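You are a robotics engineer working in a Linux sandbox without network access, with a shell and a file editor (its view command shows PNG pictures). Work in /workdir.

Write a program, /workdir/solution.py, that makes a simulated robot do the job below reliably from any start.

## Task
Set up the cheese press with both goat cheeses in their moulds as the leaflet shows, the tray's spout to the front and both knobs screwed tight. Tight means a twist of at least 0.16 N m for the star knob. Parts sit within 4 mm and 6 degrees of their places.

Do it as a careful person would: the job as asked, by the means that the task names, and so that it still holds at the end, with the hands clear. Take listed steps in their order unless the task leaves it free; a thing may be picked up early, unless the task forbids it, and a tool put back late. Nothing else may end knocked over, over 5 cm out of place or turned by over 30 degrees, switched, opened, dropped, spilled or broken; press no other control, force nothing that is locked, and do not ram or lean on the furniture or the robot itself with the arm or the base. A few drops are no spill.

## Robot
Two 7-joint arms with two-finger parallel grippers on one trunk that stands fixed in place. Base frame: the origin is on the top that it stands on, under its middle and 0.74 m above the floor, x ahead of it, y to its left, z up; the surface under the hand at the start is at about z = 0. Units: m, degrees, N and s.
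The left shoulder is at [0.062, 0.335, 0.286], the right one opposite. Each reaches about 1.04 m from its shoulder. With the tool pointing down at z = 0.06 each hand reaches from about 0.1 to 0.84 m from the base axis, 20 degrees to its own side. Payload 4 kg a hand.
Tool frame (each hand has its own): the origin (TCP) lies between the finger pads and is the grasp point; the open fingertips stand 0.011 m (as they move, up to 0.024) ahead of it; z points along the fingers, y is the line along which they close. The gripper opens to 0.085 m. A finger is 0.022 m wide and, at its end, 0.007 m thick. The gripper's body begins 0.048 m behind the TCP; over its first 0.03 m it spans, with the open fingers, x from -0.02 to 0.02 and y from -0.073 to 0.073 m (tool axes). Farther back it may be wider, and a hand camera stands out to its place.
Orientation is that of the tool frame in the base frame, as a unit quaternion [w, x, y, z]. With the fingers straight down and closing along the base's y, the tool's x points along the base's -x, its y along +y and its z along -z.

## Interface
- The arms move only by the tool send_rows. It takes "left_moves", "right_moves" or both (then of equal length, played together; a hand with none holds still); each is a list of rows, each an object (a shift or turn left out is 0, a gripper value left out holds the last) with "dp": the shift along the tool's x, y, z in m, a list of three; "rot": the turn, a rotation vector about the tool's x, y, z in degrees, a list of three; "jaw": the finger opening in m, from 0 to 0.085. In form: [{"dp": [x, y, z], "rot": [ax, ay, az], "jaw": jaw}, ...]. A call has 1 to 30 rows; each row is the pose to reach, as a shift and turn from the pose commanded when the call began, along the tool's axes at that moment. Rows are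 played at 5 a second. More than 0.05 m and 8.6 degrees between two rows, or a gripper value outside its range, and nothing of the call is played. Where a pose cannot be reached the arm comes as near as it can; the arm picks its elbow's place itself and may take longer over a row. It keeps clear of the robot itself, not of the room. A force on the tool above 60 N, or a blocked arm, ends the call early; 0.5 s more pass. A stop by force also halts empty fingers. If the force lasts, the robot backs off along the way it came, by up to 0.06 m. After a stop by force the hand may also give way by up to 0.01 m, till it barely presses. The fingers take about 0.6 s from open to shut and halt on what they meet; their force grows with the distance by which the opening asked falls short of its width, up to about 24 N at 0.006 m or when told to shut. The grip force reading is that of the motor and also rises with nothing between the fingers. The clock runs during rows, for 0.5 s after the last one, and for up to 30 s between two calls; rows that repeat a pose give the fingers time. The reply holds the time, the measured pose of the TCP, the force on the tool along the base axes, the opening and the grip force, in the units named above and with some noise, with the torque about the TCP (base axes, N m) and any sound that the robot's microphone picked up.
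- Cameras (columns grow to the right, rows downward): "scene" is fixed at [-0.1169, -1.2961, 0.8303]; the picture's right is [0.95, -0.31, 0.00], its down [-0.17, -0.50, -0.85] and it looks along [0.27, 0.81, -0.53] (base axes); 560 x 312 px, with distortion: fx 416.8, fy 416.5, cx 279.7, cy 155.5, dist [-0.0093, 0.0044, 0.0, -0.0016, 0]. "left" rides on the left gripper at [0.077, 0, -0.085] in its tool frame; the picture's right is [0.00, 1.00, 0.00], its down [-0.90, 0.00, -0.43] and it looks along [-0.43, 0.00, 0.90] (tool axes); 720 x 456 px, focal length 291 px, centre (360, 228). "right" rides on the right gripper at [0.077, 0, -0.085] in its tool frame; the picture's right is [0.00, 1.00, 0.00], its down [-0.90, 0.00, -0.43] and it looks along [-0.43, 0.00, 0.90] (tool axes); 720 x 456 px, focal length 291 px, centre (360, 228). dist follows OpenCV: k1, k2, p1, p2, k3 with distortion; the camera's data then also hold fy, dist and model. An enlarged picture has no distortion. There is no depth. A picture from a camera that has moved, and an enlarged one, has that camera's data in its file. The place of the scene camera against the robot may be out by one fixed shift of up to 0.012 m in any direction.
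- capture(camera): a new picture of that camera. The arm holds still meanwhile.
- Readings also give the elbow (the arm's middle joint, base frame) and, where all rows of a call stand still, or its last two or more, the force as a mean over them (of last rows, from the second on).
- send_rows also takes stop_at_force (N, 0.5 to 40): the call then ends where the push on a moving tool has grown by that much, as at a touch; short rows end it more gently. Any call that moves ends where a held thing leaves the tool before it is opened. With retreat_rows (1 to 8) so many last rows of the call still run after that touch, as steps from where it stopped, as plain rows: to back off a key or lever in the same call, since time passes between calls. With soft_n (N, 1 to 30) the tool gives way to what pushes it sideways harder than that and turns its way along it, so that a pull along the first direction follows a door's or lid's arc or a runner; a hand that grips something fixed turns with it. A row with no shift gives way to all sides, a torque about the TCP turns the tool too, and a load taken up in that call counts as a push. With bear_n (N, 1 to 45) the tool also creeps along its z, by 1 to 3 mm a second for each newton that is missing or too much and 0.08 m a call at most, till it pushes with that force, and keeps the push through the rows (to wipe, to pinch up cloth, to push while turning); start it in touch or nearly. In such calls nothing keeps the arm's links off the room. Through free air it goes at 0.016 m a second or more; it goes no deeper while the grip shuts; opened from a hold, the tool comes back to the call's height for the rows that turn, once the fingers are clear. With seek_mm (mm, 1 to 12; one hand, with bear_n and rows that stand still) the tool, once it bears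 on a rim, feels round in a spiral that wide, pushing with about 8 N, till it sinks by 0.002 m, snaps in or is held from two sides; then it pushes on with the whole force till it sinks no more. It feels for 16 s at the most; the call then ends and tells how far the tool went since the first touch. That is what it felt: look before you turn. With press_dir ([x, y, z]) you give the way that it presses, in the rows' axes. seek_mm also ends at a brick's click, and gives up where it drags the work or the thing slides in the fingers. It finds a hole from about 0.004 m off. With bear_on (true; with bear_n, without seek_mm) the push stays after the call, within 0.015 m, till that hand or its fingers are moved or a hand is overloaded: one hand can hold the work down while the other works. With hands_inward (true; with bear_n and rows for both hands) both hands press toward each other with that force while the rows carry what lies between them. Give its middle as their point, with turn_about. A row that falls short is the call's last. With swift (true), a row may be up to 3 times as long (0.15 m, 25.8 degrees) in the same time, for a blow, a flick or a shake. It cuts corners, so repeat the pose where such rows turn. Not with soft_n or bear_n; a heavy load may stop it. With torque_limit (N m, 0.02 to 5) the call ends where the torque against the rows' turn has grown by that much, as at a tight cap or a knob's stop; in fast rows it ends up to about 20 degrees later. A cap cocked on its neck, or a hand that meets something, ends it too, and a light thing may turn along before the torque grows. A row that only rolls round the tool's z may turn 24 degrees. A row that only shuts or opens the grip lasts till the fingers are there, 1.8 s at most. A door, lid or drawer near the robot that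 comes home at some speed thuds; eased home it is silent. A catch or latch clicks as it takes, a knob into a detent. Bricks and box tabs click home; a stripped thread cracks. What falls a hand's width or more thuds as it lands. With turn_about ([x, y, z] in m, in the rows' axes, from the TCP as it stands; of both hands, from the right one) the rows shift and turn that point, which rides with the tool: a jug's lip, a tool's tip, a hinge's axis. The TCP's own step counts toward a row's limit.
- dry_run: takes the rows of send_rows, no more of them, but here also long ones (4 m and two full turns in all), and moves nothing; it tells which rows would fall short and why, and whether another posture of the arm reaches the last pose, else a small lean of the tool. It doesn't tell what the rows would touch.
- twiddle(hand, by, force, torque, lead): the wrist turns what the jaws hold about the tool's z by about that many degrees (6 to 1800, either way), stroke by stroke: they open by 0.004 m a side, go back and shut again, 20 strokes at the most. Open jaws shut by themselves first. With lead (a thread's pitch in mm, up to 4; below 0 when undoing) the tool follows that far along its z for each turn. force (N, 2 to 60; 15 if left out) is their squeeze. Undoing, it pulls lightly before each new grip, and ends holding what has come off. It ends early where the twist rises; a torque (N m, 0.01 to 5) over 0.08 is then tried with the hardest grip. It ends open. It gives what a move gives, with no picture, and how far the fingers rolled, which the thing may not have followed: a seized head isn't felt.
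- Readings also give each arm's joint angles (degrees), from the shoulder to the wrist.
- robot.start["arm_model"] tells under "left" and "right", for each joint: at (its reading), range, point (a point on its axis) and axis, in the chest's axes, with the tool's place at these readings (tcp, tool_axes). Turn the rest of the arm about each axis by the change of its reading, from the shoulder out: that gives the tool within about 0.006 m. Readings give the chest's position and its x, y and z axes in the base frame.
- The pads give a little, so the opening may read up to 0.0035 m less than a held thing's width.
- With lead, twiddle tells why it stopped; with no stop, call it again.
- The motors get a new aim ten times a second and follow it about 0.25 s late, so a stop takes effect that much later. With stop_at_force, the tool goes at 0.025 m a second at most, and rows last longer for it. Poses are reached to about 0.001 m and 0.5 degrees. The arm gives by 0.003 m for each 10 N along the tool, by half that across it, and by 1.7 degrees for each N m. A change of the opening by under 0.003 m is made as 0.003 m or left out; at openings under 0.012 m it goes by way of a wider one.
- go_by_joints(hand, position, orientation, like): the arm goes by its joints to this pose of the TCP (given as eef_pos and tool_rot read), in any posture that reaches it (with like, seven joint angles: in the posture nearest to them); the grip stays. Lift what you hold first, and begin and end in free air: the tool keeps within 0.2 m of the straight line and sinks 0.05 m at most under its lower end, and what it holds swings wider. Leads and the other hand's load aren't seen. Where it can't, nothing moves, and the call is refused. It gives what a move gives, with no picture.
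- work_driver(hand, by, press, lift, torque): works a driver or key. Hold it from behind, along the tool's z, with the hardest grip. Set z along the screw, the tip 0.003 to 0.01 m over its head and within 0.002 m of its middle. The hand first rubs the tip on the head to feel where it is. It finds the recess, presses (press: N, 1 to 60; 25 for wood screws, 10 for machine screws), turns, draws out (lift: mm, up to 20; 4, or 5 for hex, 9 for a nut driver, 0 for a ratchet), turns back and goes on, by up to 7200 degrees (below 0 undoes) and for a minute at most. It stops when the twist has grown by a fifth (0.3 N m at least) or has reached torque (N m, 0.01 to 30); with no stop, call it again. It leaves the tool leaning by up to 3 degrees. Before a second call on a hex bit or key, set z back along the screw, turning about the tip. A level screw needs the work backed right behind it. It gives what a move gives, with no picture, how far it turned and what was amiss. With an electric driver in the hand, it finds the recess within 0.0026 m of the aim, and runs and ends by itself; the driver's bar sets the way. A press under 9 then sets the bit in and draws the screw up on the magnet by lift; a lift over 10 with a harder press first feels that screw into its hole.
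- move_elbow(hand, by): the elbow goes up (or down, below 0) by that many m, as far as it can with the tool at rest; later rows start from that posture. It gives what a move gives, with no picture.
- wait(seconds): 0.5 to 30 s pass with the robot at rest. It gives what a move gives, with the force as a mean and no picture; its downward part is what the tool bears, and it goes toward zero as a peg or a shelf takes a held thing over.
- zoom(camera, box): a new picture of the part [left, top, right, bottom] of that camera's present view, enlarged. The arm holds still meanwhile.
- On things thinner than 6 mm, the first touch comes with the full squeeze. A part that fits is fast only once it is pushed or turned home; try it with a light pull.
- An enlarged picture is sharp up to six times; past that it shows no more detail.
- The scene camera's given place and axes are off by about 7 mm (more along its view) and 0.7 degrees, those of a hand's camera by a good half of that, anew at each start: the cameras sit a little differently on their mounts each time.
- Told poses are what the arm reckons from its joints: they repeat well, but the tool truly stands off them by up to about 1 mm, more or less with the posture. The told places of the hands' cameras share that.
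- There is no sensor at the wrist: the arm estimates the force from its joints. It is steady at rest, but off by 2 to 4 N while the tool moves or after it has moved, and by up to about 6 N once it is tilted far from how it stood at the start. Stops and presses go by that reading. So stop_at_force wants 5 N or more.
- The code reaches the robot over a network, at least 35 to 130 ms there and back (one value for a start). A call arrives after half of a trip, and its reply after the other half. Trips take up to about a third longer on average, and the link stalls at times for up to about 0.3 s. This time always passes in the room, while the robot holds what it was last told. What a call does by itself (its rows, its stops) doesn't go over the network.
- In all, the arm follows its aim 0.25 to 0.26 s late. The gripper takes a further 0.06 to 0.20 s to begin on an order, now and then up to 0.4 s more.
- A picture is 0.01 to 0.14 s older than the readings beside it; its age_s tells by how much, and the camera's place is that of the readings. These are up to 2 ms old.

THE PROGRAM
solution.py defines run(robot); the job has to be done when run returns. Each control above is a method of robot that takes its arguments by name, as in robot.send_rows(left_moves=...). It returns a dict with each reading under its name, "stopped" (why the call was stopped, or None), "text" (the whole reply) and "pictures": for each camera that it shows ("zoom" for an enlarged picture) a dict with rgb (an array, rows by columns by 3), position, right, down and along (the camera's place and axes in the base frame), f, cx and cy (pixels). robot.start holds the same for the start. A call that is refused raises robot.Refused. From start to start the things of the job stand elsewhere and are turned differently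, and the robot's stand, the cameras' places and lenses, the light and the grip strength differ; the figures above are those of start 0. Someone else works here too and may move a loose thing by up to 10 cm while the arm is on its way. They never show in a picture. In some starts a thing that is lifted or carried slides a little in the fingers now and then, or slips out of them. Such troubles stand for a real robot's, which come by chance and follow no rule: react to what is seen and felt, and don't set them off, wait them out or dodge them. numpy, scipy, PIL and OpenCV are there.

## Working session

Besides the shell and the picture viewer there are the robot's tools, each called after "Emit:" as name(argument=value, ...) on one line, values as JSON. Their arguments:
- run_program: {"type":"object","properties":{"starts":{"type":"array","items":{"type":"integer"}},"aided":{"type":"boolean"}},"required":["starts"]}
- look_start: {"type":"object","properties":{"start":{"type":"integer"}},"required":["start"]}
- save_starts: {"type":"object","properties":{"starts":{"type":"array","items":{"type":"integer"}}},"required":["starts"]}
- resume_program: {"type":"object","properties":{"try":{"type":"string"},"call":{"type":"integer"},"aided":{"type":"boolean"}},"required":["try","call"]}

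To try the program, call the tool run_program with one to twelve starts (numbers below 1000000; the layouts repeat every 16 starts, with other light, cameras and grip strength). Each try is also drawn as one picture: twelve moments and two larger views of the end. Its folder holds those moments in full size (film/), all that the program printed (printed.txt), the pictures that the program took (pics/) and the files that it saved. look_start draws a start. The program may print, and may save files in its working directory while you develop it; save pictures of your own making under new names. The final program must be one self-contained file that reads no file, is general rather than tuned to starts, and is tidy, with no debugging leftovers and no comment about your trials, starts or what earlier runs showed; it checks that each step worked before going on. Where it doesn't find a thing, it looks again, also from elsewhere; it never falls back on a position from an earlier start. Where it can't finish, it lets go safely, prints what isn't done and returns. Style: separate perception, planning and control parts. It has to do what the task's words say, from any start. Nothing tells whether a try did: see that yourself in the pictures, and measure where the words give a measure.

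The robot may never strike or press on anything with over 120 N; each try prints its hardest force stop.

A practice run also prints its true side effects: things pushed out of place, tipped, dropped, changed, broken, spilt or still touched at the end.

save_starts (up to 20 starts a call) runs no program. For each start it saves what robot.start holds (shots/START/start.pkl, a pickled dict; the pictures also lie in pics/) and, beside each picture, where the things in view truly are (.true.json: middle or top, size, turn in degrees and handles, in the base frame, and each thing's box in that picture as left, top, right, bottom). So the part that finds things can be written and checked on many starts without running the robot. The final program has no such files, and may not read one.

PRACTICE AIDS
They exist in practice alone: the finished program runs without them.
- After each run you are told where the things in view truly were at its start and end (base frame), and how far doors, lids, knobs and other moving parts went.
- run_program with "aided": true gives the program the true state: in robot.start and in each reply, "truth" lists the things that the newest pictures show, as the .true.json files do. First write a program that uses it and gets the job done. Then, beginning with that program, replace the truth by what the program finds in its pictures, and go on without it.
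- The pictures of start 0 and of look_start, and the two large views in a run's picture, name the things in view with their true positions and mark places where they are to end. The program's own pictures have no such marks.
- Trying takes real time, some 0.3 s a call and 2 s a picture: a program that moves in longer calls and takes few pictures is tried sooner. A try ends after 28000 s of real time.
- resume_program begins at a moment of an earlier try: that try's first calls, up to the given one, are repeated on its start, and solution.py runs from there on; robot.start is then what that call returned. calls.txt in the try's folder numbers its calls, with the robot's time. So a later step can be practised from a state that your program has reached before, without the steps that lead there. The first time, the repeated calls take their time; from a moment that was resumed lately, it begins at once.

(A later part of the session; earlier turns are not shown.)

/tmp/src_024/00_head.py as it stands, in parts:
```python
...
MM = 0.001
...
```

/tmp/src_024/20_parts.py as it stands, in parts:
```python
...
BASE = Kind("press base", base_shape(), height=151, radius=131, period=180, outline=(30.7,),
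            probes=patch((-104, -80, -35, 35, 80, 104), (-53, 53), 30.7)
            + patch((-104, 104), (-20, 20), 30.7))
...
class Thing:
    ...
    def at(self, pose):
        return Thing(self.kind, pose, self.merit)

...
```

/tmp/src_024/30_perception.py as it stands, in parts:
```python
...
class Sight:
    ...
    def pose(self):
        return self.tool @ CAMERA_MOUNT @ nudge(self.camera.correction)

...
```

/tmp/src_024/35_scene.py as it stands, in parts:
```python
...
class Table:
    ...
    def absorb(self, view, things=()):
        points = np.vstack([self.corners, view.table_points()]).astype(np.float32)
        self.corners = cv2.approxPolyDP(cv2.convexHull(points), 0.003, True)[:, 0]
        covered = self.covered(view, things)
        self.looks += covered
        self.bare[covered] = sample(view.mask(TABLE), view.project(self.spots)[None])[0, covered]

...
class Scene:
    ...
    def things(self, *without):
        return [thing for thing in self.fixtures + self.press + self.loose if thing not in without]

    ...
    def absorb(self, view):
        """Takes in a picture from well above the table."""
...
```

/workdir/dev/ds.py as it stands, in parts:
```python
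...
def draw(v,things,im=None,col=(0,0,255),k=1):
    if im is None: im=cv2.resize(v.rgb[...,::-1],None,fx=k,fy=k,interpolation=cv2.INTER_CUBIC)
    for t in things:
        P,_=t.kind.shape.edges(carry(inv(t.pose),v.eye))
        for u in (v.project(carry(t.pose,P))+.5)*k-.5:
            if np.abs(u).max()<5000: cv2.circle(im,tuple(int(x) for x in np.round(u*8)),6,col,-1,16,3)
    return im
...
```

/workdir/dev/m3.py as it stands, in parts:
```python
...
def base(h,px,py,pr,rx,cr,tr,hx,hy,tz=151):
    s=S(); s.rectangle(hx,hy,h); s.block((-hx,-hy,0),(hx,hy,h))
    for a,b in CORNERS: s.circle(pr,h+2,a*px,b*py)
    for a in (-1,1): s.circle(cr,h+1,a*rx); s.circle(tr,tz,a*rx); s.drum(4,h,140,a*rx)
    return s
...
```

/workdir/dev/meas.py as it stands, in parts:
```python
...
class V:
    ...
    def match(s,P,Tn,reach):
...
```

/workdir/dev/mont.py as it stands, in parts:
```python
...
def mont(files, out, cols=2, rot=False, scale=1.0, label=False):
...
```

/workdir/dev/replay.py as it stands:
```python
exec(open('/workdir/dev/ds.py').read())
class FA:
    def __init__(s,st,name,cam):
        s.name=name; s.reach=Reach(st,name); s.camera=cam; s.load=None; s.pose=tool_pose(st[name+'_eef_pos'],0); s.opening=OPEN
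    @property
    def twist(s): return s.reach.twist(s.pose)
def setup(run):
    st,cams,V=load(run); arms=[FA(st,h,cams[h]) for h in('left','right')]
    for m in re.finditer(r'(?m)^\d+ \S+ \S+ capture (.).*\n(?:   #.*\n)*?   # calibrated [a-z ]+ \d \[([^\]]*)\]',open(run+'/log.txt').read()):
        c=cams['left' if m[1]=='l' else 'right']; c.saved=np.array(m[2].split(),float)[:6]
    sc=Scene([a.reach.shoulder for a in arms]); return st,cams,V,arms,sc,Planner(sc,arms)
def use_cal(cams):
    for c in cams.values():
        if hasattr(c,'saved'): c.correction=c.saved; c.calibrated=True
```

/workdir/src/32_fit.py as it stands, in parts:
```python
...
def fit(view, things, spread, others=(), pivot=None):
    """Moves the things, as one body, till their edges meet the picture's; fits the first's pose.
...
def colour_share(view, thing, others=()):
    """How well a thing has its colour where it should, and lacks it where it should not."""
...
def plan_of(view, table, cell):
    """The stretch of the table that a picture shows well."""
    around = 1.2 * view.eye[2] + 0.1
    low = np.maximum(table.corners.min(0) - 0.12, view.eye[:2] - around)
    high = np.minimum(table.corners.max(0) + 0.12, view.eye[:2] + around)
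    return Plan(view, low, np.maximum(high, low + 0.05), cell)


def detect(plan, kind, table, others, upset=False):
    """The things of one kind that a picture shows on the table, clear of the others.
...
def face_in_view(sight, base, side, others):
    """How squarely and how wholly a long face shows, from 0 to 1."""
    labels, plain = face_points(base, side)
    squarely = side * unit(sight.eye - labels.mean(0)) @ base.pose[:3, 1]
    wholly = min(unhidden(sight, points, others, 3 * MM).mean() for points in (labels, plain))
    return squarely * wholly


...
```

```bash
cd /workdir; cat src/50_control.py; cat /tmp/sl.sh /tmp/v1.py dev/lg.sh
```

```text
# ----------------------------------------------------------------------------
# Control
# ----------------------------------------------------------------------------

MAX_ROWS = 30
LOST, TIGHT = "left the tool", "torque asked for"   # from the reasons given for a stop


class Setback(Exception):
    """A step did not go as planned."""


def paced(leg, step, swing):
    """Poses along a leg, a row apart, with a gentle start and end."""
    lengths = [max(norm(b[:3, 3] - a[:3, 3]) / step, norm(turn_between(a, b)) / swing, 1e-6)
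               for a, b in zip(leg, leg[1:])]
    marks = np.r_[0, np.cumsum(lengths)]
    count = int(np.ceil(marks[-1] + 1)) if marks[-1] > 0.4 else 1
    speeds = np.ones(count)
    speeds[[0, -1]] = 0.5
    places = np.interp(np.cumsum(speeds) / speeds.sum() * marks[-1], marks, range(len(leg)))
    return [blend(leg[int(place)], leg[min(int(place) + 1, len(leg) - 1)], place % 1)
            for place in places]


class Rig:
    """The link to the robot, with its latest readings."""

    def __init__(self, robot):
        self.robot = robot
        self.readings = dict(robot.start)

    def call(self, control, **arguments):
        try:
            reply = getattr(self.robot, control)(**arguments)
        except self.robot.Refused as refusal:
            raise Setback(f"{control} was refused: {refusal}") from None
        self.readings.update(reply)
        return reply


class Arm:
    """One arm with its gripper and camera. The pose of its load is in the tool frame."""

    def __init__(self, rig, name, reach, table):
        self.rig = rig
        self.name = name
        self.reach = reach
        self.table = table
        self.camera = Camera(rig.readings["pictures"][name])
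        self.load = None

    def reading(self, name):
        return self.rig.readings[f"{self.name}_{name}"]

    @property
    def pose(self):
        w, x, y, z = self.reading("tool_rot")
        return frame(self.reading("eef_pos"), Rotation.from_quat((x, y, z, w)).as_matrix())

    @property
    def opening(self):
        return min(max(self.reading("gripper_width"), 0.0), OPEN)

    @property
    def joints(self):
        return self.reading("joint angles")

    @property
    def twist(self):
        return self.reach.twist(self.pose, self.reach.roll_sense * self.joints[6])

    @property
    def overhead(self):
        return overhead(self.reach, self.pose, bulk(OPEN, self.load))

    def view(self, picture):
        return View(self.camera, picture, self.reading("eef_pos"), self.opening)

    def look(self):
        return self.view(self.rig.call("capture", camera=self.name)["pictures"][self.name])

    def rows(self, poses, jaw=None):
        here, rows, last = self.pose, [], np.zeros(3)
        for pose in poses:
            short = turn_between(here, pose)
            last = min(short, short - 360 * unit(short), key=lambda way: norm(way - last))
            rows.append({"dp": carry(inv(here), pose[:3, 3]).tolist(), "rot": last.tolist()})
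        if jaw is not None:
            rows = [dict(row, jaw=float(jaw)) for row in rows]
        return rows

    def send(self, rows, control="send_rows", **options):
        return self.rig.call(control, **{f"{self.name}_moves": rows}, **options)

    def can_follow(self, legs):
        poses = [pose for leg in legs for pose in leg[3:-1:3] + leg[-1:]]
        try:
            reply = self.send(self.rows(poses), "dry_run")
        except Setback:
            return False
        return "fall short" not in reply["text"]

    def play(self, poses, jaw=None, **options):
        return self.send(self.rows(poses, jaw), **options)

    def follow(self, legs, jaw=None):
        """Moves along the legs of a route, and checks that it got there."""
        step, swing = (0.03, 7.0) if self.load else (0.04, 7.5)
        batches = [[]]
        for leg in legs:
            poses = paced(leg, step, swing)
            for part in np.array_split(poses, -(-len(poses) // (MAX_ROWS - 1))):
                if len(batches[-1]) + len(part) >= MAX_ROWS:
                    batches.append([])
                batches[-1].extend(part)
        batches[-1].append(batches[-1][-1])
        for poses in batches:
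            while poses:
                turning = max(norm(turn_between(self.pose, pose)) for pose in poses) > 15
                count = self.mind_elbow() if turning else MAX_ROWS
                self.pass_through(poses[:count], jaw)
                poses = poses[count:]

    def mind_elbow(self):
        """Keeps an elbow that swings out off the walls; gives the number of rows safe to play."""
        room = self.table.wall_room
        if room(self.reach.shoulder) > self.reach.upper + 0.03:
            return MAX_ROWS
        if room(self.reading("elbow")) < 0.16 and 20 < abs(self.joints[2]) < 160:
            self.rig.call("move_elbow", hand=self.name, by=0.3)
        return int(np.clip(room(self.reading("elbow")) / 0.05, 3, MAX_ROWS))

    def pass_through(self, poses, jaw):
        start = self.pose
        stopped = self.play(poses, jaw)["stopped"]
        if stopped:
            if LOST not in stopped:
                self.back_off([start, *poses])
            raise Setback(f"the {self.name} arm was stopped: {stopped}")
        if (norm(self.pose[:3, 3] - poses[-1][:3, 3]) > 0.008
                or norm(turn_between(self.pose, poses[-1])) > 4):
            raise Setback(f"the {self.name} arm fell short of a pose")

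    def back_off(self, poses):
        """Goes a little way back along the poses on which it was stopped."""
        reached = np.argmin([norm(pose - self.pose) for pose in poses])
        self.play(paced([self.pose, *poses[max(reached - 2, 0):max(reached, 1)][::-1]], 0.02, 5))

    def move(self, goal, jaw=None):
        self.follow([[self.pose, goal]], jaw)

    def rise_to(self, z):
        goal = self.reach.lowered(withdrawn(self.pose, z))
        if goal[2, 3] > self.pose[2, 3] + 0.002:
            self.move(goal)

    def roll_to(self, twist):
        """Turns the hand about its own axis."""
        rest = self.twist - twist
        while abs(rest) > 5:
            angle = np.sign(rest) * min(abs(rest), 20 * self.mind_elbow())
            angles = [*np.linspace(0, angle, int(abs(angle) / 20) + 2)[1:], angle]
            if self.send([{"rot": [0.0, 0.0, float(angle)]} for angle in angles])["stopped"]:
                raise Setback(f"the {self.name} hand was stopped as it turned")
            rest -= angle

    def raise_elbow(self):
        """Brings an elbow that has swung sideways back up, where the planning takes it to be."""
        if 45 < abs(self.joints[2]) < 100:
            self.rig.call("move_elbow", hand=self.name, by=0.3)
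        if abs(self.joints[2]) > 40 and not self.load:
            with suppress(Setback):
                self.rise_to(0.3)
                self.roll_to(np.clip(self.twist, -140, 140))
            _, shoulder, _, elbow, _, wrist, _ = self.joints
            like = [self.reach.swing_sense * self.reach.azimuth(self.pose), shoulder, 0, elbow, 0,
                    wrist, self.reach.roll_sense * self.reach.twist(self.pose)]
            with suppress(Setback):
                self.rig.call("go_by_joints", hand=self.name, position=self.reading("eef_pos"),
                              orientation=self.reading("tool_rot"), like=list(map(float, like)))

    def align(self, goal):
        """Moves to a pose close by, and works off what error is left."""
        for _ in range(3):
            self.move(goal)
            if gap(self.pose, goal) < 0.4 * MM:
                break

    def feel_towards(self, goal, force):
        """Moves slowly and straight to a pose, or till it touches. True if it touched."""
        poses = paced([self.pose, goal], max(0.004, norm(goal[:3, 3] - self.pose[:3, 3]) / 27), 2)
        stopped = self.play(poses + [goal], stop_at_force=force)["stopped"]
        if stopped and LOST in stopped:
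            raise Setback(f"the {self.name} arm was stopped: {stopped}")
        return bool(stopped)

    def set_jaw(self, opening):
        self.send([{"jaw": float(opening)}] * 2)

    def grips(self, kind):
        """Whether the fingers bear on something as wide as this part."""
        grip = kind.grip
        return (abs(self.opening / MM - grip.width) < 3.6 and self.reading("grasp_force") > 1
                and self.opening / MM > grip.squeeze + 0.6)

    def screw(self, angle, torque):
        """Turns a knob down and lets go of it. Gives the angle, and whether it came tight."""
        reply = self.rig.call("twiddle", hand=self.name, by=float(angle), torque=torque, lead=PITCH)
        if reply["stopped"] and TIGHT not in reply["stopped"]:
            raise Setback(f"a knob could not be turned: {reply['stopped']}")
        return reply["fingers rolled"], bool(reply["stopped"])
#!/bin/sh
# compact log with short scene lines (only the kind asked)
/workdir/dev/lg.sh $1 $2 $3 2000 | python3 -c "
import sys,re
for l in sys.stdin:
    if '# scene' in l: l=' # scene '+' '.join(re.findall(r\"\('(?:$4)[^)]*\)\",l))+'\n'
    if '# press' in l: continue
    print(l[:170].rstrip())
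"
exec(open('/workdir/dev/replay.py').read())
ims=[]
for a in sys.argv[1:]:
    run,ns=a.split(':'); run='runs/'+run
    st,cams,V=load(run)
    for n in map(int,ns.split(',')):
        n=max(k for k in V if k<=n)
        im=V[n].rgb[...,::-1].copy(); cv2.putText(im,f'{run[5:]} {n}',(5,20),0,0.6,(0,255,255),2); ims.append(im)
mont(ims,'/workdir/dev/a.png',3 if len(ims)>4 else 2,scale=0.75 if len(ims)>4 else 1)
#!/bin/sh
# lg.sh run from to [width]: compact log between calls
awk -v a=$2 -v b=$3 '/^[0-9]+ t=/{n=$1} n>=a&&n<=b' runs/$1/log.txt | sed -e 's/ real=[0-9]*//' -e 's/send_rows/mv/' -e 's/np.float64//g' -e 's/, /,/g' -e "s/{'stop_at_force': /saf/" -e 's/n=0 *$//' -e 's/  */ /g' | grep -v "every row is in reach" | cut -c1-${4:-190}
```

```bash
cd /workdir; cat dev/ds.py; ls runs | tail -15; /tmp/sl.sh 024_start23 0 40 'pres|leaf'
```

```text
import pickle,sys,glob,json,time,re
exec(''.join(open(f).read() for f in sorted(glob.glob('/workdir/src/*.py')))); sys.path.insert(0,'/workdir/dev'); from mont import mont
def _dbg(*a): print('#',*a)
np.set_printoptions(precision=2,suppress=True,linewidth=170)
NAMES={'press base':BASE,'whey tray':TRAY,'drain plate':PLATE,'cheese mould':MOULD,'fresh goat cheese':CHEESE,'wooden follower':FOLLOWER,'press beam':BEAM,'star knob':KNOB,'leaflet':LEAFLET}
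def truth_things(lists):
    T={}
    for l in lists:
        for t in l or []:
            if t['name'] in NAMES:
                p=upright(*t['centre'][:2],t['foot_top_z'][0],t['yaw'])
                if t['name']=='whey tray': p=p@frame((0,.0165,0))
                T[(t['name'],tuple(t['centre']))]=Thing(NAMES[t['name']],p)
    return list(T.values())
def load(run):
    st=pickle.load(open(run+'/start.pkl','rb')); cams={h:Camera(st['pictures'][h]) for h in('left','right')}
    V={}
    def mk(h,pic,r):
        v=View(cams[h],pic,r[h+'_eef_pos'],r[h+'_gripper_width']); v.rgb=pic['rgb']; v.st=r; v.hand=h; return v
    for k,h in((-1,'left'),(0,'right')): V[k]=mk(h,st['pictures'][h],st)
    pk=sorted(glob.glob(run+'/pics/*.pkl')); pn=sorted([f for f in glob.glob(run+'/pics/*.png') if '/000_' not in f],key=lambda f:int(f.split('/')[-1].split('_')[0]))
    for a,b in zip(pk,pn):
        r=pickle.load(open(a,'rb')); V[r['n']]=mk(r['call'][1]['camera'],dict(r['pic'],rgb=cv2.imread(b)[...,::-1].copy()),r)
    return st,cams,V
def draw(v,things,im=None,col=(0,0,255),k=1):
    if im is None: im=cv2.resize(v.rgb[...,::-1],None,fx=k,fy=k,interpolation=cv2.INTER_CUBIC)
    for t in things:
        P,_=t.kind.shape.edges(carry(inv(t.pose),v.eye))
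        for u in (v.project(carry(t.pose,P))+.5)*k-.5:
            if np.abs(u).max()<5000: cv2.circle(im,tuple(int(x) for x in np.round(u*8)),6,col,-1,16,3)
    return im
def survey_runs(): return {int(r.split('start')[1]):r for r in glob.glob('/workdir/runs/01[01]_start*')}
023_start5
023_start6
023_start7
024_start16
024_start17
024_start20
024_start21
024_start22
024_start23
024_start24
024_start26
024_start27
024_start28
024_start29
024_start30
 # scene ('leaf',609,189,-94,0.65) ('pres',232,-164,69,0.62)
 # scene ('leaf',609,189,-94,0.65) ('pres',232,-164,69,0.62)
1 t=9.2 move_elbow r n=0 {'by': 0.3} p=[460.0,-288.3,290.3] F=[-0.2,0.0,0.8] T=-0.25 w=0.0852 g=0.0 j=[-1,14,-8,93,2,73,172] right hand out of reach,approached as far as
3 t=13.3 mv r n=17 p=[535.7,-485.2,359.1] F=[-0.4,0.6,-0.2] T=-0.14 w=0.0852 g=0.0 j=[-11,26,13,63,-6,92,124]
4 t=13.3 capture r
 # scene ('leaf',609,189,-94,0.65) ('pres',232,-164,69,0.62)
6 t=19.7 mv r n=15 p=[269.9,-482.0,359.6] F=[2.0,-0.5,0.1] T=-0.12 w=0.0852 g=0.1 j=[-11,-9,21,104,3,84,56]
7 t=19.7 capture r
 # scene ('leaf',609,189,-94,0.65) ('pres',236,-157,70,0.72)
9 t=25.3 mv r n=13 p=[-20.7,-576.8,360.3] F=[0.4,0.5,0.2] T=-0.23 w=0.0852 g=0.1 j=[-26,-23,56,105,19,89,91]
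10 t=25.3 capture r
 # scene ('leaf',609,189,-94,0.65) ('pres',236,-157,70,0.72)
12 t=32.5 mv l n=24 p=[306.7,409.6,359.8] F=[-0.4,-0.3,1.4] T=0.11 w=0.0852 g=0.0 j=[-4,-8,12,104,1,84,58]
13 t=32.5 capture l
 # scene ('leaf',609,189,-94,0.65) ('pres',236,-157,70,0.72)
15 t=40.1 mv l n=24 p=[440.7,-232.5,208.2] F=[-1.6,0.1,0.9] T=-0.03 w=0.0852 g=0.1 j=[53,61,-13,25,12,94,-33]
16 t=40.1 capture l
 # scene ('leaf',609,189,-94,0.65) ('pres',236,-157,70,0.72)
18 t=44.2 mv l n=9 p=[478.6,-139.5,210.1] F=[0.2,-0.2,0.9] T=0.02 w=0.0852 g=0.1 j=[45,49,-8,49,6,82,-63]
19 t=44.2 capture l
 # scene ('leaf',609,189,-94,0.65) ('pres',236,-157,70,0.72)
21 t=48.4 mv l n=9 p=[442.2,-233.5,210.4] F=[-1.0,0.1,0.6] T=-0.11 w=0.0852 g=0.0 j=[54,62,-13,22,11,97,-32]
22 t=48.4 capture l
 # scene ('leaf',609,189,-94,0.65) ('pres',236,-157,70,0.72)
24 t=52.7 mv l n=10 p=[477.1,-139.7,209.2] F=[0.1,-0.4,-0.3] T=0.1 w=0.0852 g=0.1 j=[45,49,-8,49,6,82,-63]
25 t=52.7 capture l
 # scene ('leaf',609,189,-94,0.65) ('pres',236,-157,70,0.72)
27 t=56.7 mv l n=9 p=[443.5,-232.8,209.8] F=[0.2,0.1,2.1] T=-0.03 w=0.0852 g=0.1 j=[54,62,-12,23,11,96,-33]
28 t=56.7 capture l
 # scene ('leaf',609,189,-94,0.65) ('pres',236,-157,70,0.72)
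30 t=60.9 mv l n=9 p=[477.4,-139.9,209.6] F=[-0.7,-0.5,0.7] T=0.02 w=0.0852 g=0.1 j=[45,49,-9,50,7,82,-64]
31 t=60.9 capture l
 # scene ('leaf',609,189,-94,0.65) ('pres',236,-157,70,0.72)
33 t=65.1 mv l n=10 p=[441.7,-233.0,209.7] F=[0.3,0.3,0.5] T=0.01 w=0.0852 g=0.0 j=[53,62,-14,22,12,96,-32]
34 t=65.1 capture l
 # scene ('leaf',609,189,-94,0.65) ('pres',236,-157,70,0.72)
36 t=69.3 mv l n=10 p=[478.1,-139.6,210.3] F=[-0.7,-0.9,0.9] T=0.01 w=0.0852 g=0.0 j=[45,49,-9,49,7,82,-63]
37 t=69.3 capture l
 # scene ('leaf',609,189,-94,0.65) ('pres',236,-157,70,0.72)
 # SETBACK the front of the press was not found
39 t=73.5 mv l n=10 p=[441.8,-233.8,209.7] F=[0.5,0.3,0.0] T=0.1 w=0.0852 g=0.1 j=[53,62,-14,23,12,96,-33]
40 t=73.5 capture l
 # scene ('leaf',609,189,-94,0.65) ('pres',236,-157,70,0.72)
```

```bash
cd /workdir; /tmp/sl.sh 024_start17 0 42 'pres|leaf'; echo; /tmp/sl.sh 024_start17 238 275 'chee'
```

```text
 # scene ('pres',363,203,48,0.66)
 # scene ('leaf',747,195,-11,0.39) ('pres',362,191,48,0.83)
1 t=7.8 move_elbow l n=0 {'by': 0.3} p=[423.5,462.1,258.7] F=[-0.3,-1.1,0.0] T=0.0 w=0.0852 g=0.1 j=[10,15,39,101,-10,67,-148] left hand out of reach,approached as far as
3 t=10.8 mv l n=11 p=[367.2,553.2,360.7] F=[1.7,-1.6,1.6] T=-0.04 w=0.0852 g=0.0 j=[-2,10,42,88,-7,85,-112]
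4 t=10.8 capture l
 # labels 1 0.21 0.3 0.31 0.33
 # scene ('leaf',822,189,-139,0.41) ('pres',362,191,-132,0.83)
6 t=17.6 mv r n=12 p=[212.6,-119.7,359.7] F=[-1.6,-0.6,-1.5] T=0.02 w=0.0852 g=0.1 j=[50,-7,-3,103,0,84,121]
7 t=17.6 capture r
 # scene ('leaf',822,189,-139,0.41) ('pres',361,191,-132,0.77)
8 t=24.4 go_by_joints l n=0 {'position': [0.3673,0.5532,0.3605],'orientation': [-0.001,0.207,0.978,-0.001],'like': [-36.02561619448693,10.2,0.0,87.5,0.0,84.9,-120.0731941
10 t=27.9 mv l n=14 p=[265.0,411.8,209.9] F=[2.1,0.2,1.2] T=-0.2 w=0.0852 g=0.0 j=[-26,-4,-4,130,0,54,-89]
11 t=27.9 capture l
 # scene ('leaf',393,145,-132,0.44) ('pres',361,191,-132,0.77)
13 t=33.6 mv l n=14 p=[205.8,466.0,210.7] F=[2.7,-2.4,0.3] T=-0.12 w=0.0852 g=0.1 j=[-27,-8,14,134,3,54,-4]
14 t=33.6 capture l
 # scene ('leaf',393,145,-132,0.44) ('pres',361,191,-132,0.77)
16 t=39.4 mv l n=14 p=[264.2,412.8,209.8] F=[0.5,-0.3,1.0] T=-0.09 w=0.0852 g=0.1 j=[-26,-4,-3,131,0,54,-89]
17 t=39.4 capture l
 # scene ('leaf',393,145,-132,0.44) ('pres',361,191,-132,0.77)
19 t=45.2 mv l n=14 p=[206.3,466.4,209.8] F=[3.6,-0.5,1.9] T=-0.15 w=0.0852 g=0.0 j=[-27,-8,15,134,2,54,-3]
20 t=45.2 capture l
 # scene ('leaf',393,145,-132,0.44) ('pres',361,191,-132,0.77)
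22 t=50.9 mv l n=14 p=[264.9,412.7,209.5] F=[0.4,2.5,1.4] T=-0.03 w=0.0852 g=0.1 j=[-26,-4,-3,130,0,54,-90]
23 t=50.9 capture l
 # scene ('leaf',393,145,-132,0.44) ('pres',361,191,-132,0.77)
25 t=56.5 mv l n=14 p=[206.0,465.9,210.6] F=[0.7,-2.5,0.7] T=-0.08 w=0.0852 g=0.0 j=[-31,-8,11,134,2,54,-2]
26 t=56.5 capture l
 # scene ('leaf',393,145,-132,0.44) ('pres',361,191,-132,0.77)
28 t=62.3 mv l n=14 p=[264.5,412.1,209.3] F=[1.7,-0.1,1.0] T=0.03 w=0.0852 g=0.1 j=[-29,-4,-6,131,0,54,-89]
29 t=62.3 capture l
 # scene ('leaf',393,145,-132,0.44) ('pres',361,191,-132,0.77)
31 t=68.2 mv l n=14 p=[204.8,466.3,209.7] F=[1.6,-2.2,2.2] T=-0.11 w=0.0852 g=0.1 j=[-30,-8,12,134,2,54,-3]
32 t=68.2 capture l
 # scene ('leaf',393,145,-132,0.44) ('pres',361,191,-132,0.77)
 # SETBACK the front of the press was not found
34 t=71.8 mv r n=5 p=[212.9,-119.8,359.7] F=[-1.4,0.4,-0.1] T=0.09 w=0.0852 g=0.0 j=[47,-7,-5,103,-1,84,97]
35 t=73.4 mv r n=5 p=[212.9,-119.7,360.5] F=[-1.2,-1.4,0.0] T=0.17 w=0.0852 g=0.0 j=[44,-7,-8,103,-1,84,62]
36 t=75.0 mv r n=5 p=[212.8,-119.7,360.2] F=[-1.3,-0.1,1.4] T=0.01 w=0.0852 g=0.2 j=[40,-7,-12,103,-1,84,27]
37 t=76.8 mv r n=6 p=[212.7,-119.8,359.6] F=[-1.8,0.1,-0.2] T=0.0 w=0.0852 g=0.1 j=[37,-7,-14,103,-2,84,3]
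38 t=76.8 capture r
 # scene ('leaf',393,145,-132,0.44) ('pres',361,191,-132,0.77)
40 t=84.3 mv l n=21 p=[536.5,483.4,359.5] F=[-2.4,-0.6,-0.7] T=-0.14 w=0.0852 g=0.0 j=[-16,26,2,62,-1,92,-119]
41 t=84.3 capture l
 # scene ('leaf',837,200,-139,0.5) ('pres',366,201,-132,0.76)

238 t=389.9 mv l n=2 p=[339.9,171.6,144.4] F=[0.2,-1.1,3.0] T=-0.19 w=0.0492 g=5.7 j=[7,18,-30,124,16,41,-65]
239 t=390.9 mv l n=2 p=[339.2,170.4,144.9] F=[1.1,1.1,2.3] T=-0.21 w=0.0492 g=6.1 j=[7,18,-30,123,16,42,-64]
240 t=391.9 mv l n=2 p=[338.8,170.6,144.1] F=[1.5,-0.5,1.8] T=-0.3 w=0.0492 g=5.9 j=[6,18,-30,124,15,41,-64]
241 t=394.1 mv l n=8 saf6} p=[339.5,171.3,122.9] F=[0.7,-1.3,0.7] T=-0.11 w=0.0492 g=5.9 j=[8,21,-29,125,20,38,-68]
 # insert cheese False 0.1 [-0. 0.3]
242 t=395.4 mv l n=2 p=[339.9,171.5,122.9] F=[0.9,-1.2,1.5] T=-0.13 w=0.0581 g=0.0 j=[8,21,-29,125,20,38,-68]
243 t=396.8 mv l n=4 p=[339.5,171.3,188.9] F=[1.8,-0.4,0.5] T=-0.16 w=0.0581 g=0.1 j=[3,13,-33,119,11,50,-60]
244 t=396.8 capture l
 # measure cheese 0.34 0.33 0.82 [-1.4 0.3 0.6] [-0. -0.1 -0. ]
246 t=402.3 mv l n=14 p=[650.5,69.7,211.2] F=[-0.9,-0.2,0.7] T=-0.07 w=0.0852 g=0.0 j=[14,55,-33,42,26,88,-11]
247 t=402.3 capture l
 # measure cheese 0.0 0.0 0.0 [0. 0. 0.] [0. 0. 0.]
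248 t=407.7 move_elbow r n=0 {'by': 0.3} p=[14.7,-586.3,420.8] F=[-0.2,-0.7,-0.9] T=0.21 w=0.0581 g=0.1 j=[-80,-8,17,93,2,95,-3] right hand out of reach,approached as far
250 t=412.3 mv l n=19 p=[316.2,285.2,418.8] F=[0.9,-0.2,1.2] T=-0.01 w=0.0852 g=0.0 j=[-27,-8,-30,92,-4,95,7]
252 t=414.8 mv r n=7 p=[190.8,-466.3,418.9] F=[-0.5,-1.6,0.1] T=0.02 w=0.0852 g=0.0 j=[-69,-17,-14,99,-4,98,-33]
253 t=417.2 mv r n=8 p=[346.4,-215.8,423.0] F=[-0.7,0.0,-0.3] T=0.11 w=0.0852 g=0.0 j=[-86,-21,-74,85,-21,100,-61]
254 t=420.6 mv r n=14 p=[516.8,-79.2,210.8] F=[-0.8,-2.0,0.4] T=0.02 w=0.0852 g=0.1 j=[-119,-50,-107,78,-48,85,-53]
255 t=420.6 capture r
 # measure cheese 0.0 0.0 0.0 [0. 0. 0.] [0. 0. 0.]
256 t=424.7 mv r n=5 p=[516.5,-78.4,299.7] F=[-0.2,-1.9,-0.8] T=0.02 w=0.0852 g=0.0 j=[-121,-46,-104,66,-44,97,-57]
257 t=432.3 go_by_joints r n=0 {'position': [0.5165,-0.0784,0.2997],'orientation': [-0.001,0.86,-0.51,-0.001],'like': [28.790390813253826,-45.5,0.0,66.4,0.0,96.9,-90.1282
259 t=434.1 mv r n=5 p=[516.2,-78.7,420.8] F=[-0.2,-0.1,-0.8] T=-0.01 w=0.0852 g=0.1 j=[32,31,8,43,-4,106,-88]
260 t=435.5 mv r n=4 p=[445.8,-150.8,419.1] F=[0.5,-0.5,-0.2] T=0.05 w=0.0852 g=0.0 j=[27,15,3,68,-1,97,-60]
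261 t=437.1 mv r n=5 p=[346.0,-253.9,420.5] F=[1.2,-1.0,-0.2] T=0.11 w=0.0852 g=0.1 j=[18,-2,3,88,0,94,-16]
262 t=438.6 mv r n=4 p=[316.6,-284.4,420.0] F=[-0.7,0.3,-1.1] T=0.07 w=0.0852 g=0.0 j=[17,-8,6,93,1,95,-1]
264 t=443.2 mv l n=19 p=[649.0,66.4,210.6] F=[1.1,0.0,3.4] T=-0.17 w=0.0852 g=0.2 j=[13,56,-36,42,29,88,-12]
265 t=443.2 capture l
 # measure cheese 0.0 0.0 0.0 [ 0. -0. 0.] [0. 0. 0.]
 # SETBACK the cheese does not sit on its seat
267 t=447.5 mv l n=12 p=[535.8,175.3,360.5] F=[0.7,-1.1,1.0] T=-0.08 w=0.0852 g=0.0 j=[-3,31,-41,62,20,94,-14]
268 t=447.5 capture l
 # scene
270 t=452.0 mv r n=6 p=[270.0,-177.4,420.8] F=[0.1,-1.7,-1.9] T=0.08 w=0.0852 g=0.0 j=[27,-7,-7,92,-1,95,2]
271 t=453.4 mv r n=4 p=[270.9,-177.9,360.0] F=[0.1,-0.7,0.7] T=0.02 w=0.0852 g=0.0 j=[27,-7,-7,103,-1,84,2]
272 t=453.4 capture r
 # scene
273 t=458.0 go_by_joints l n=0 {'position': [0.536,0.1752,0.3604],'orientation': [-0.001,0.987,-0.159,0.001],'like': [18.078890777276808,31.1,0.0,61.6,0.0,93.5,0.22379240
275 t=463.2 mv l n=22 p=[283.6,637.3,361.6] F=[2.7,-1.8,3.4] T=-0.04 w=0.0852 g=0.0 j=[-22,10,40,87,-6,85,-52]
```

```bash
cd /workdir; cat > /tmp/t23.py <<'E'
exec(open('/workdir/dev/replay.py').read())
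run='runs/'+sys.argv[1]
st,cams,V,arms,sc,P=setup(run)
for k in (-1,0): sc.table.absorb(V[k])
ims=[]
for k in sorted(V):
    if k>int(sys.argv[2]): break
    v=V[k]; print('---',k)
    plan=plan_of(v,sc.table,0.003)
    if sc.base:
        others=sc.things(sc.base)
        r=fit(v,[sc.base],(6,6,6,0.6,0.6,2),others)
        print('fit',round(r.support,2),round(r.visible,2),(r.pose[:3,3]/MM).round(),'colour',colour_share(v,sc.base.at(r.pose),others),[round(face_in_view(v,sc.base.at(r.pose),s,others),2) for s in (-1,1)])
        print('detect',[(t.merit) for t in detect(plan,BASE,sc.table,sc.fixtures)])
    sc.absorb(v)
    ims.append(draw(v,sc.things(sc.robot)))
mont(ims[:9],'/workdir/dev/a.png',3,scale=0.75)
E
python3 /tmp/t23.py 024_start23 19 | cut -c1-400
```

```text
--- -1
# scene [('leaf', 609, 189, -94, 0.65), ('pres', 232, -164, 69, 0.62), ('tray', 424, 47, -89, 0.7), ('moul', 295, 95, 0, 0.7), ('moul', 282, 211, 0, 0.66), ('foll', 504, -337, 0, 0.65), ('foll', 448, -430, 0, 0.58), ('beam', 415, -234, 87, 0.85)] [0. 0.]
--- 0
fit 0.96 0.05 [ 233. -162.    1.] colour 1.0 [np.float64(0.03), np.float64(-0.0)]
detect []
# scene [('leaf', 609, 189, -94, 0.65), ('pres', 232, -164, 69, 0.62), ('tray', 424, 47, -89, 0.7), ('moul', 295, 95, 0, 0.7), ('moul', 282, 211, 0, 0.66), ('foll', 497, -321, 0, 0.69), ('beam', 412, -224, 87, 0.85), ('chee', 366, -570, 0, 0.66), ('chee', 451, -601, 0, 0.65), ('foll', 445, -411, 0, 0.65), ('knob', 304, -362, 31, 0.57)] [0. 0.]
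--- 4
fit 0.0 0.0 [ 232. -164.    0.] colour 0.0 [np.float64(0.0), np.float64(-0.0)]
detect []
# scene [('leaf', 609, 189, -94, 0.65), ('pres', 232, -164, 69, 0.62), ('tray', 424, 47, -89, 0.7), ('moul', 295, 95, 0, 0.7), ('moul', 282, 211, 0, 0.66), ('foll', 497, -321, 0, 0.69), ('beam', 412, -224, 87, 0.85), ('chee', 369, -561, 0, 0.65), ('chee', 451, -591, 0, 0.59), ('foll', 446, -409, 0, 0.74), ('knob', 304, -362, 31, 0.57), ('knob', 220, -403, 18, 0.81)] [0. 0.]
--- 7
fit 0.83 0.67 [ 235. -154.   -4.] colour 1.0 [np.float64(0.14), np.float64(-0.47)]
detect [np.float64(0.725028726766462)]
# scene [('leaf', 609, 189, -94, 0.65), ('pres', 236, -157, 70, 0.72), ('tray', 424, 47, -89, 0.7), ('moul', 295, 95, 0, 0.7), ('moul', 282, 211, 0, 0.66), ('foll', 497, -321, 0, 0.69), ('beam', 412, -224, 87, 0.85), ('chee', 370, -563, 0, 0.75), ('chee', 454, -595, 0, 0.69), ('foll', 446, -409, 0, 0.74), ('knob', 307, -359, 30, 0.82), ('knob', 222, -401, 16, 0.79)] [0. 0.]
--- 10
fit 0.0 0.0 [ 236. -157.    0.] colour 0.0 [np.float64(-0.0), np.float64(-0.0)]
detect []
# scene [('leaf', 609, 189, -94, 0.65), ('pres', 236, -157, 70, 0.72), ('tray', 424, 47, -89, 0.7), ('moul', 295, 95, 0, 0.7), ('moul', 282, 211, 0, 0.66), ('foll', 497, -321, 0, 0.69), ('beam', 412, -224, 87, 0.85), ('chee', 370, -563, 0, 0.75), ('chee', 454, -595, 0, 0.69), ('foll', 446, -409, 0, 0.74), ('knob', 307, -359, 30, 0.82), ('knob', 222, -401, 16, 0.79)] [0. 0.]
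--- 13
fit 0.0 0.0 [ 236. -157.    0.] colour 0.0 [np.float64(-0.0), np.float64(-0.0)]
detect []
# scene [('leaf', 609, 189, -94, 0.65), ('pres', 236, -157, 70, 0.72), ('tray', 424, 47, -89, 0.7), ('moul', 295, 95, 0, 0.7), ('moul', 277, 209, 0, 0.7), ('foll', 497, -321, 0, 0.69), ('beam', 412, -224, 87, 0.85), ('chee', 370, -563, 0, 0.75), ('chee', 454, -595, 0, 0.69), ('foll', 446, -409, 0, 0.74), ('knob', 307, -359, 30, 0.82), ('knob', 222, -401, 16, 0.79), ('drai', 170, 77, 95, 0.65)] [0.
--- 16
fit 0.78 0.64 [ 236. -155.   10.] colour 1.0 [np.float64(0.59), np.float64(-0.72)]
detect []
# scene [('leaf', 609, 189, -94, 0.65), ('pres', 236, -157, 70, 0.72), ('tray', 424, 47, -89, 0.7), ('moul', 295, 95, 0, 0.7), ('moul', 277, 209, 0, 0.7), ('foll', 500, -323, 0, 0.74), ('beam', 411, -221, 87, 0.87), ('chee', 370, -563, 0, 0.75), ('chee', 454, -595, 0, 0.69), ('foll', 444, -415, 0, 0.61), ('knob', 298, -363, 31, 0.87), ('knob', 222, -401, 16, 0.79), ('drai', 170, 77, 95, 0.65)] [0.
--- 19
fit 0.78 0.52 [ 234. -155.   10.] colour 1.0 [np.float64(0.59), np.float64(-0.59)]
detect []
# scene [('leaf', 609, 189, -94, 0.65), ('pres', 236, -157, 70, 0.72), ('tray', 418, 58, -89, 0.74), ('moul', 295, 95, 0, 0.7), ('moul', 277, 209, 0, 0.7), ('foll', 497, -327, 0, 0.68), ('beam', 411, -221, 87, 0.87), ('chee', 370, -563, 0, 0.75), ('chee', 454, -595, 0, 0.69), ('foll', 444, -415, 0, 0.61), ('knob', 298, -363, 31, 0.87), ('knob', 222, -401, 16, 0.79), ('drai', 170, 77, 95, 0.65)] [0
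```

View /workdir/dev/a.png

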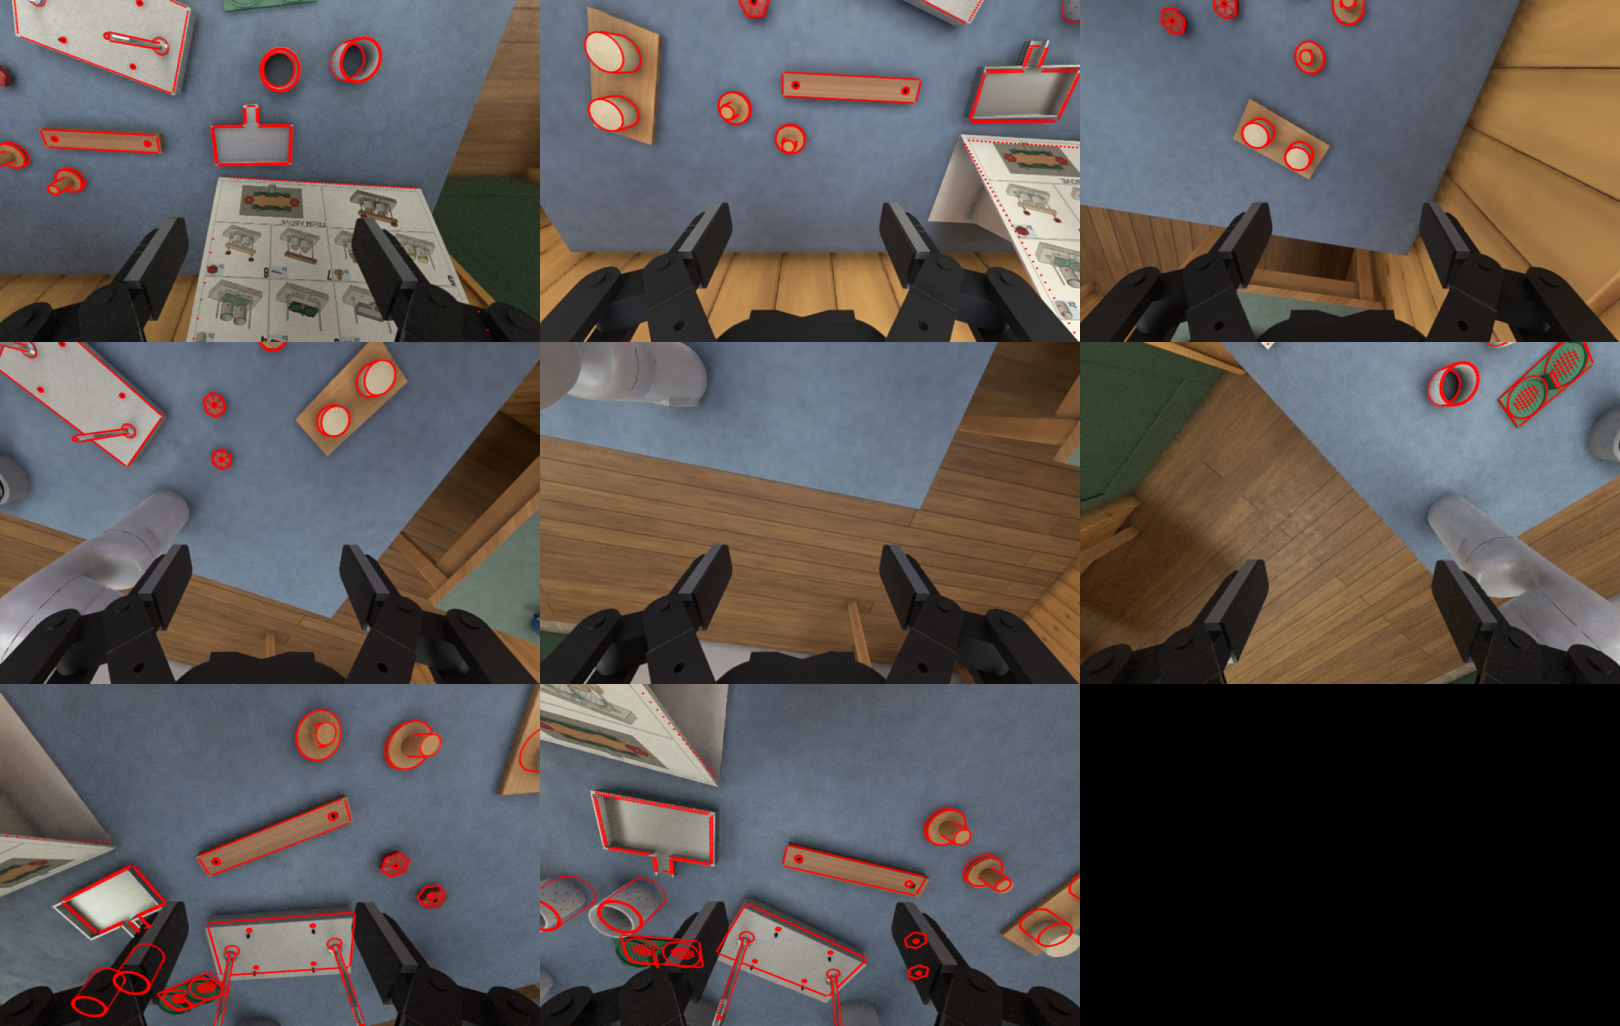

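```bash
cd /workdir; ls runs | sed 's/_start.*//' | uniq -c; ls runs/024_start17 shots | head -60; python3 - <<'E'
import glob,re,collections,numpy as np
D=collections.defaultdict(list)
for f in sorted(glob.glob('/workdir/runs/0[12][0-9]_*/log.txt')):
    if int(f.split('/')[-2][:3])<15: continue
    L=open(f).read().split('\n')
    for i,l in enumerate(L):
        m=re.match(r'   # measure ([a-z ]+) ([\d.]+) ([\d.]+) ([\d.]+)',l)
        if m:
            held=any('# held' in x for x in L[max(i-3,0):i])
            D[m[1],held].append((float(m[2]),float(m[3]),float(m[4]),f.split('/')[-2]))
for k,v in sorted(D.items()):
    a=np.array([x[:3] for x in v]); print(k,len(v),'support',np.percentile(a[:,0],[0,2,10,50]).round(2),'vis',np.percentile(a[:,1],[0,2,10,50]).round(2),'col',np.percentile(a[:,2],[0,2,10,50]).round(2))
    print('    ',sorted(v)[:7])
E
```

```text
      1 002
      1 003
      1 004
      1 005
      1 006
      1 007
      1 008
      1 009
      4 010
     12 011
      4 012
      4 013
      1 014
      1 015
      8 016
      8 017
      1 018
      1 019
     12 020
      3 021
      4 022
      6 023
     12 024
runs/024_start17:
calls.txt
film
film.png
log.txt
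pics
printed.txt
solution.py
start.pkl

shots:
0
1
10
11
12
13
14
15
2
3
4
5
6
7
8
9
('beam', False) 26 support [0.74 0.74 0.77 0.8 ] vis [0.75 0.75 0.75 0.81] col [1. 1. 1. 1.]
     [(0.74, 0.77, 1.0, '020_start9'), (0.74, 0.84, 1.0, '024_start16'), (0.77, 0.81, 1.0, '020_start3'), (0.77, 0.85, 1.0, '020_start14'), (0.79, 0.75, 1.0, '024_start28'), (0.79, 0.84, 1.0, '020_start2'), (0.8, 0.75, 1.0, '024_start29')]
('cheese', False) 66 support [0.   0.   0.47 0.65] vis [0.   0.   0.22 0.3 ] col [0.  0.  0.9 1. ]
     [(0.0, 0.0, 0.0, '024_start17'), (0.0, 0.0, 0.0, '024_start17'), (0.0, 0.0, 0.0, '024_start17'), (0.0, 0.0, 0.0, '024_start26'), (0.34, 0.33, 0.82, '024_start17'), (0.44, 0.3, 0.89, '024_start26'), (0.46, 0.35, 0.91, '020_start6')]
('drain plate', False) 31 support [0.62 0.63 0.67 0.73] vis [0.83 0.84 0.89 0.89] col [0.9 0.9 1.  1. ]
     [(0.62, 0.9, 1.0, '024_start16'), (0.63, 0.89, 1.0, '020_start14'), (0.65, 0.89, 1.0, '024_start17'), (0.67, 0.89, 1.0, '017_start7'), (0.67, 0.9, 1.0, '024_start26'), (0.69, 0.89, 1.0, '020_start15'), (0.69, 0.89, 1.0, '020_start9')]
('drain plate', True) 123 support [0.42 0.45 0.52 0.64] vis [0.09 0.11 0.14 0.43] col [0.   0.38 0.83 1.  ]
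     [(0.42, 0.42, 1.0, '020_start2'), (0.44, 0.45, 0.97, '020_start4'), (0.45, 0.36, 1.0, '024_start27'), (0.45, 0.46, 0.67, '024_start26'), (0.46, 0.45, 1.0, '017_start4'), (0.48, 0.34, 1.0, '024_start24'), (0.48, 0.43, 1.0, '020_start11')]
('follower', False) 61 support [0.   0.07 0.48 0.55] vis [0.   0.03 0.51 0.64] col [0.5  0.65 0.75 1.  ]
     [(0.0, 0.0, 0.5, '017_start4'), (0.0, 0.0, 0.68, '024_start16'), (0.36, 0.59, 1.0, '024_start16'), (0.44, 0.74, 0.75, '017_start4'), (0.47, 0.51, 1.0, '024_start16'), (0.47, 0.67, 1.0, '020_start4'), (0.48, 0.66, 1.0, '020_start11')]
('knob', False) 102 support [0.61 0.63 0.68 0.78] vis [1. 1. 1. 1.] col [1. 1. 1. 1.]
     [(0.61, 1.0, 1.0, '024_start16'), (0.61, 1.0, 1.0, '024_start20'), (0.63, 1.0, 1.0, '020_start4'), (0.63, 1.0, 1.0, '024_start20'), (0.64, 1.0, 1.0, '020_start14'), (0.64, 1.0, 1.0, '020_start4'), (0.65, 1.0, 1.0, '020_start6')]
('mould', False) 61 support [0.6  0.62 0.67 0.79] vis [0.76 0.77 0.77 0.85] col [1. 1. 1. 1.]
     [(0.6, 0.86, 1.0, '020_start14'), (0.62, 0.78, 1.0, '024_start29'), (0.64, 0.77, 1.0, '024_start26'), (0.65, 0.77, 1.0, '024_start16'), (0.66, 0.77, 1.0, '024_start16'), (0.66, 0.78, 1.0, '024_start28'), (0.67, 0.77, 1.0, '024_start17')]
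('mould', True) 232 support [0.5  0.56 0.61 0.69] vis [0.43 0.45 0.47 0.56] col [0.4  0.7  0.77 1.  ]
     [(0.5, 0.45, 1.0, '024_start16'), (0.51, 0.47, 1.0, '024_start16'), (0.51, 0.47, 1.0, '024_start16'), (0.55, 0.46, 1.0, '024_start16'), (0.56, 0.45, 0.73, '024_start27'), (0.56, 0.47, 1.0, '024_start21'), (0.57, 0.45, 0.94, '024_start26')]
('tray', False) 31 support [0.66 0.66 0.7  0.77] vis [1. 1. 1. 1.] col [1. 1. 1. 1.]
     [(0.66, 1.0, 1.0, '017_start0'), (0.66, 1.0, 1.0, '024_start29'), (0.68, 1.0, 1.0, '020_start9'), (0.7, 1.0, 1.0, '017_start13'), (0.7, 1.0, 1.0, '020_start15'), (0.72, 1.0, 1.0, '020_start14'), (0.73, 1.0, 1.0, '017_start7')]
('tray', True) 72 support [0.52 0.53 0.59 0.76] vis [0.3  0.3  0.31 0.4 ] col [0. 0. 0. 0.]
     [(0.52, 0.31, 0.0, '017_start8'), (0.53, 0.31, 0.0, '017_start8'), (0.54, 0.3, 0.0, '017_start8'), (0.55, 0.3, 0.0, '017_start8'), (0.56, 0.31, 0.0, '017_start8'), (0.57, 0.31, 0.0, '017_start8'), (0.57, 0.31, 0.0, '017_start8')]
```

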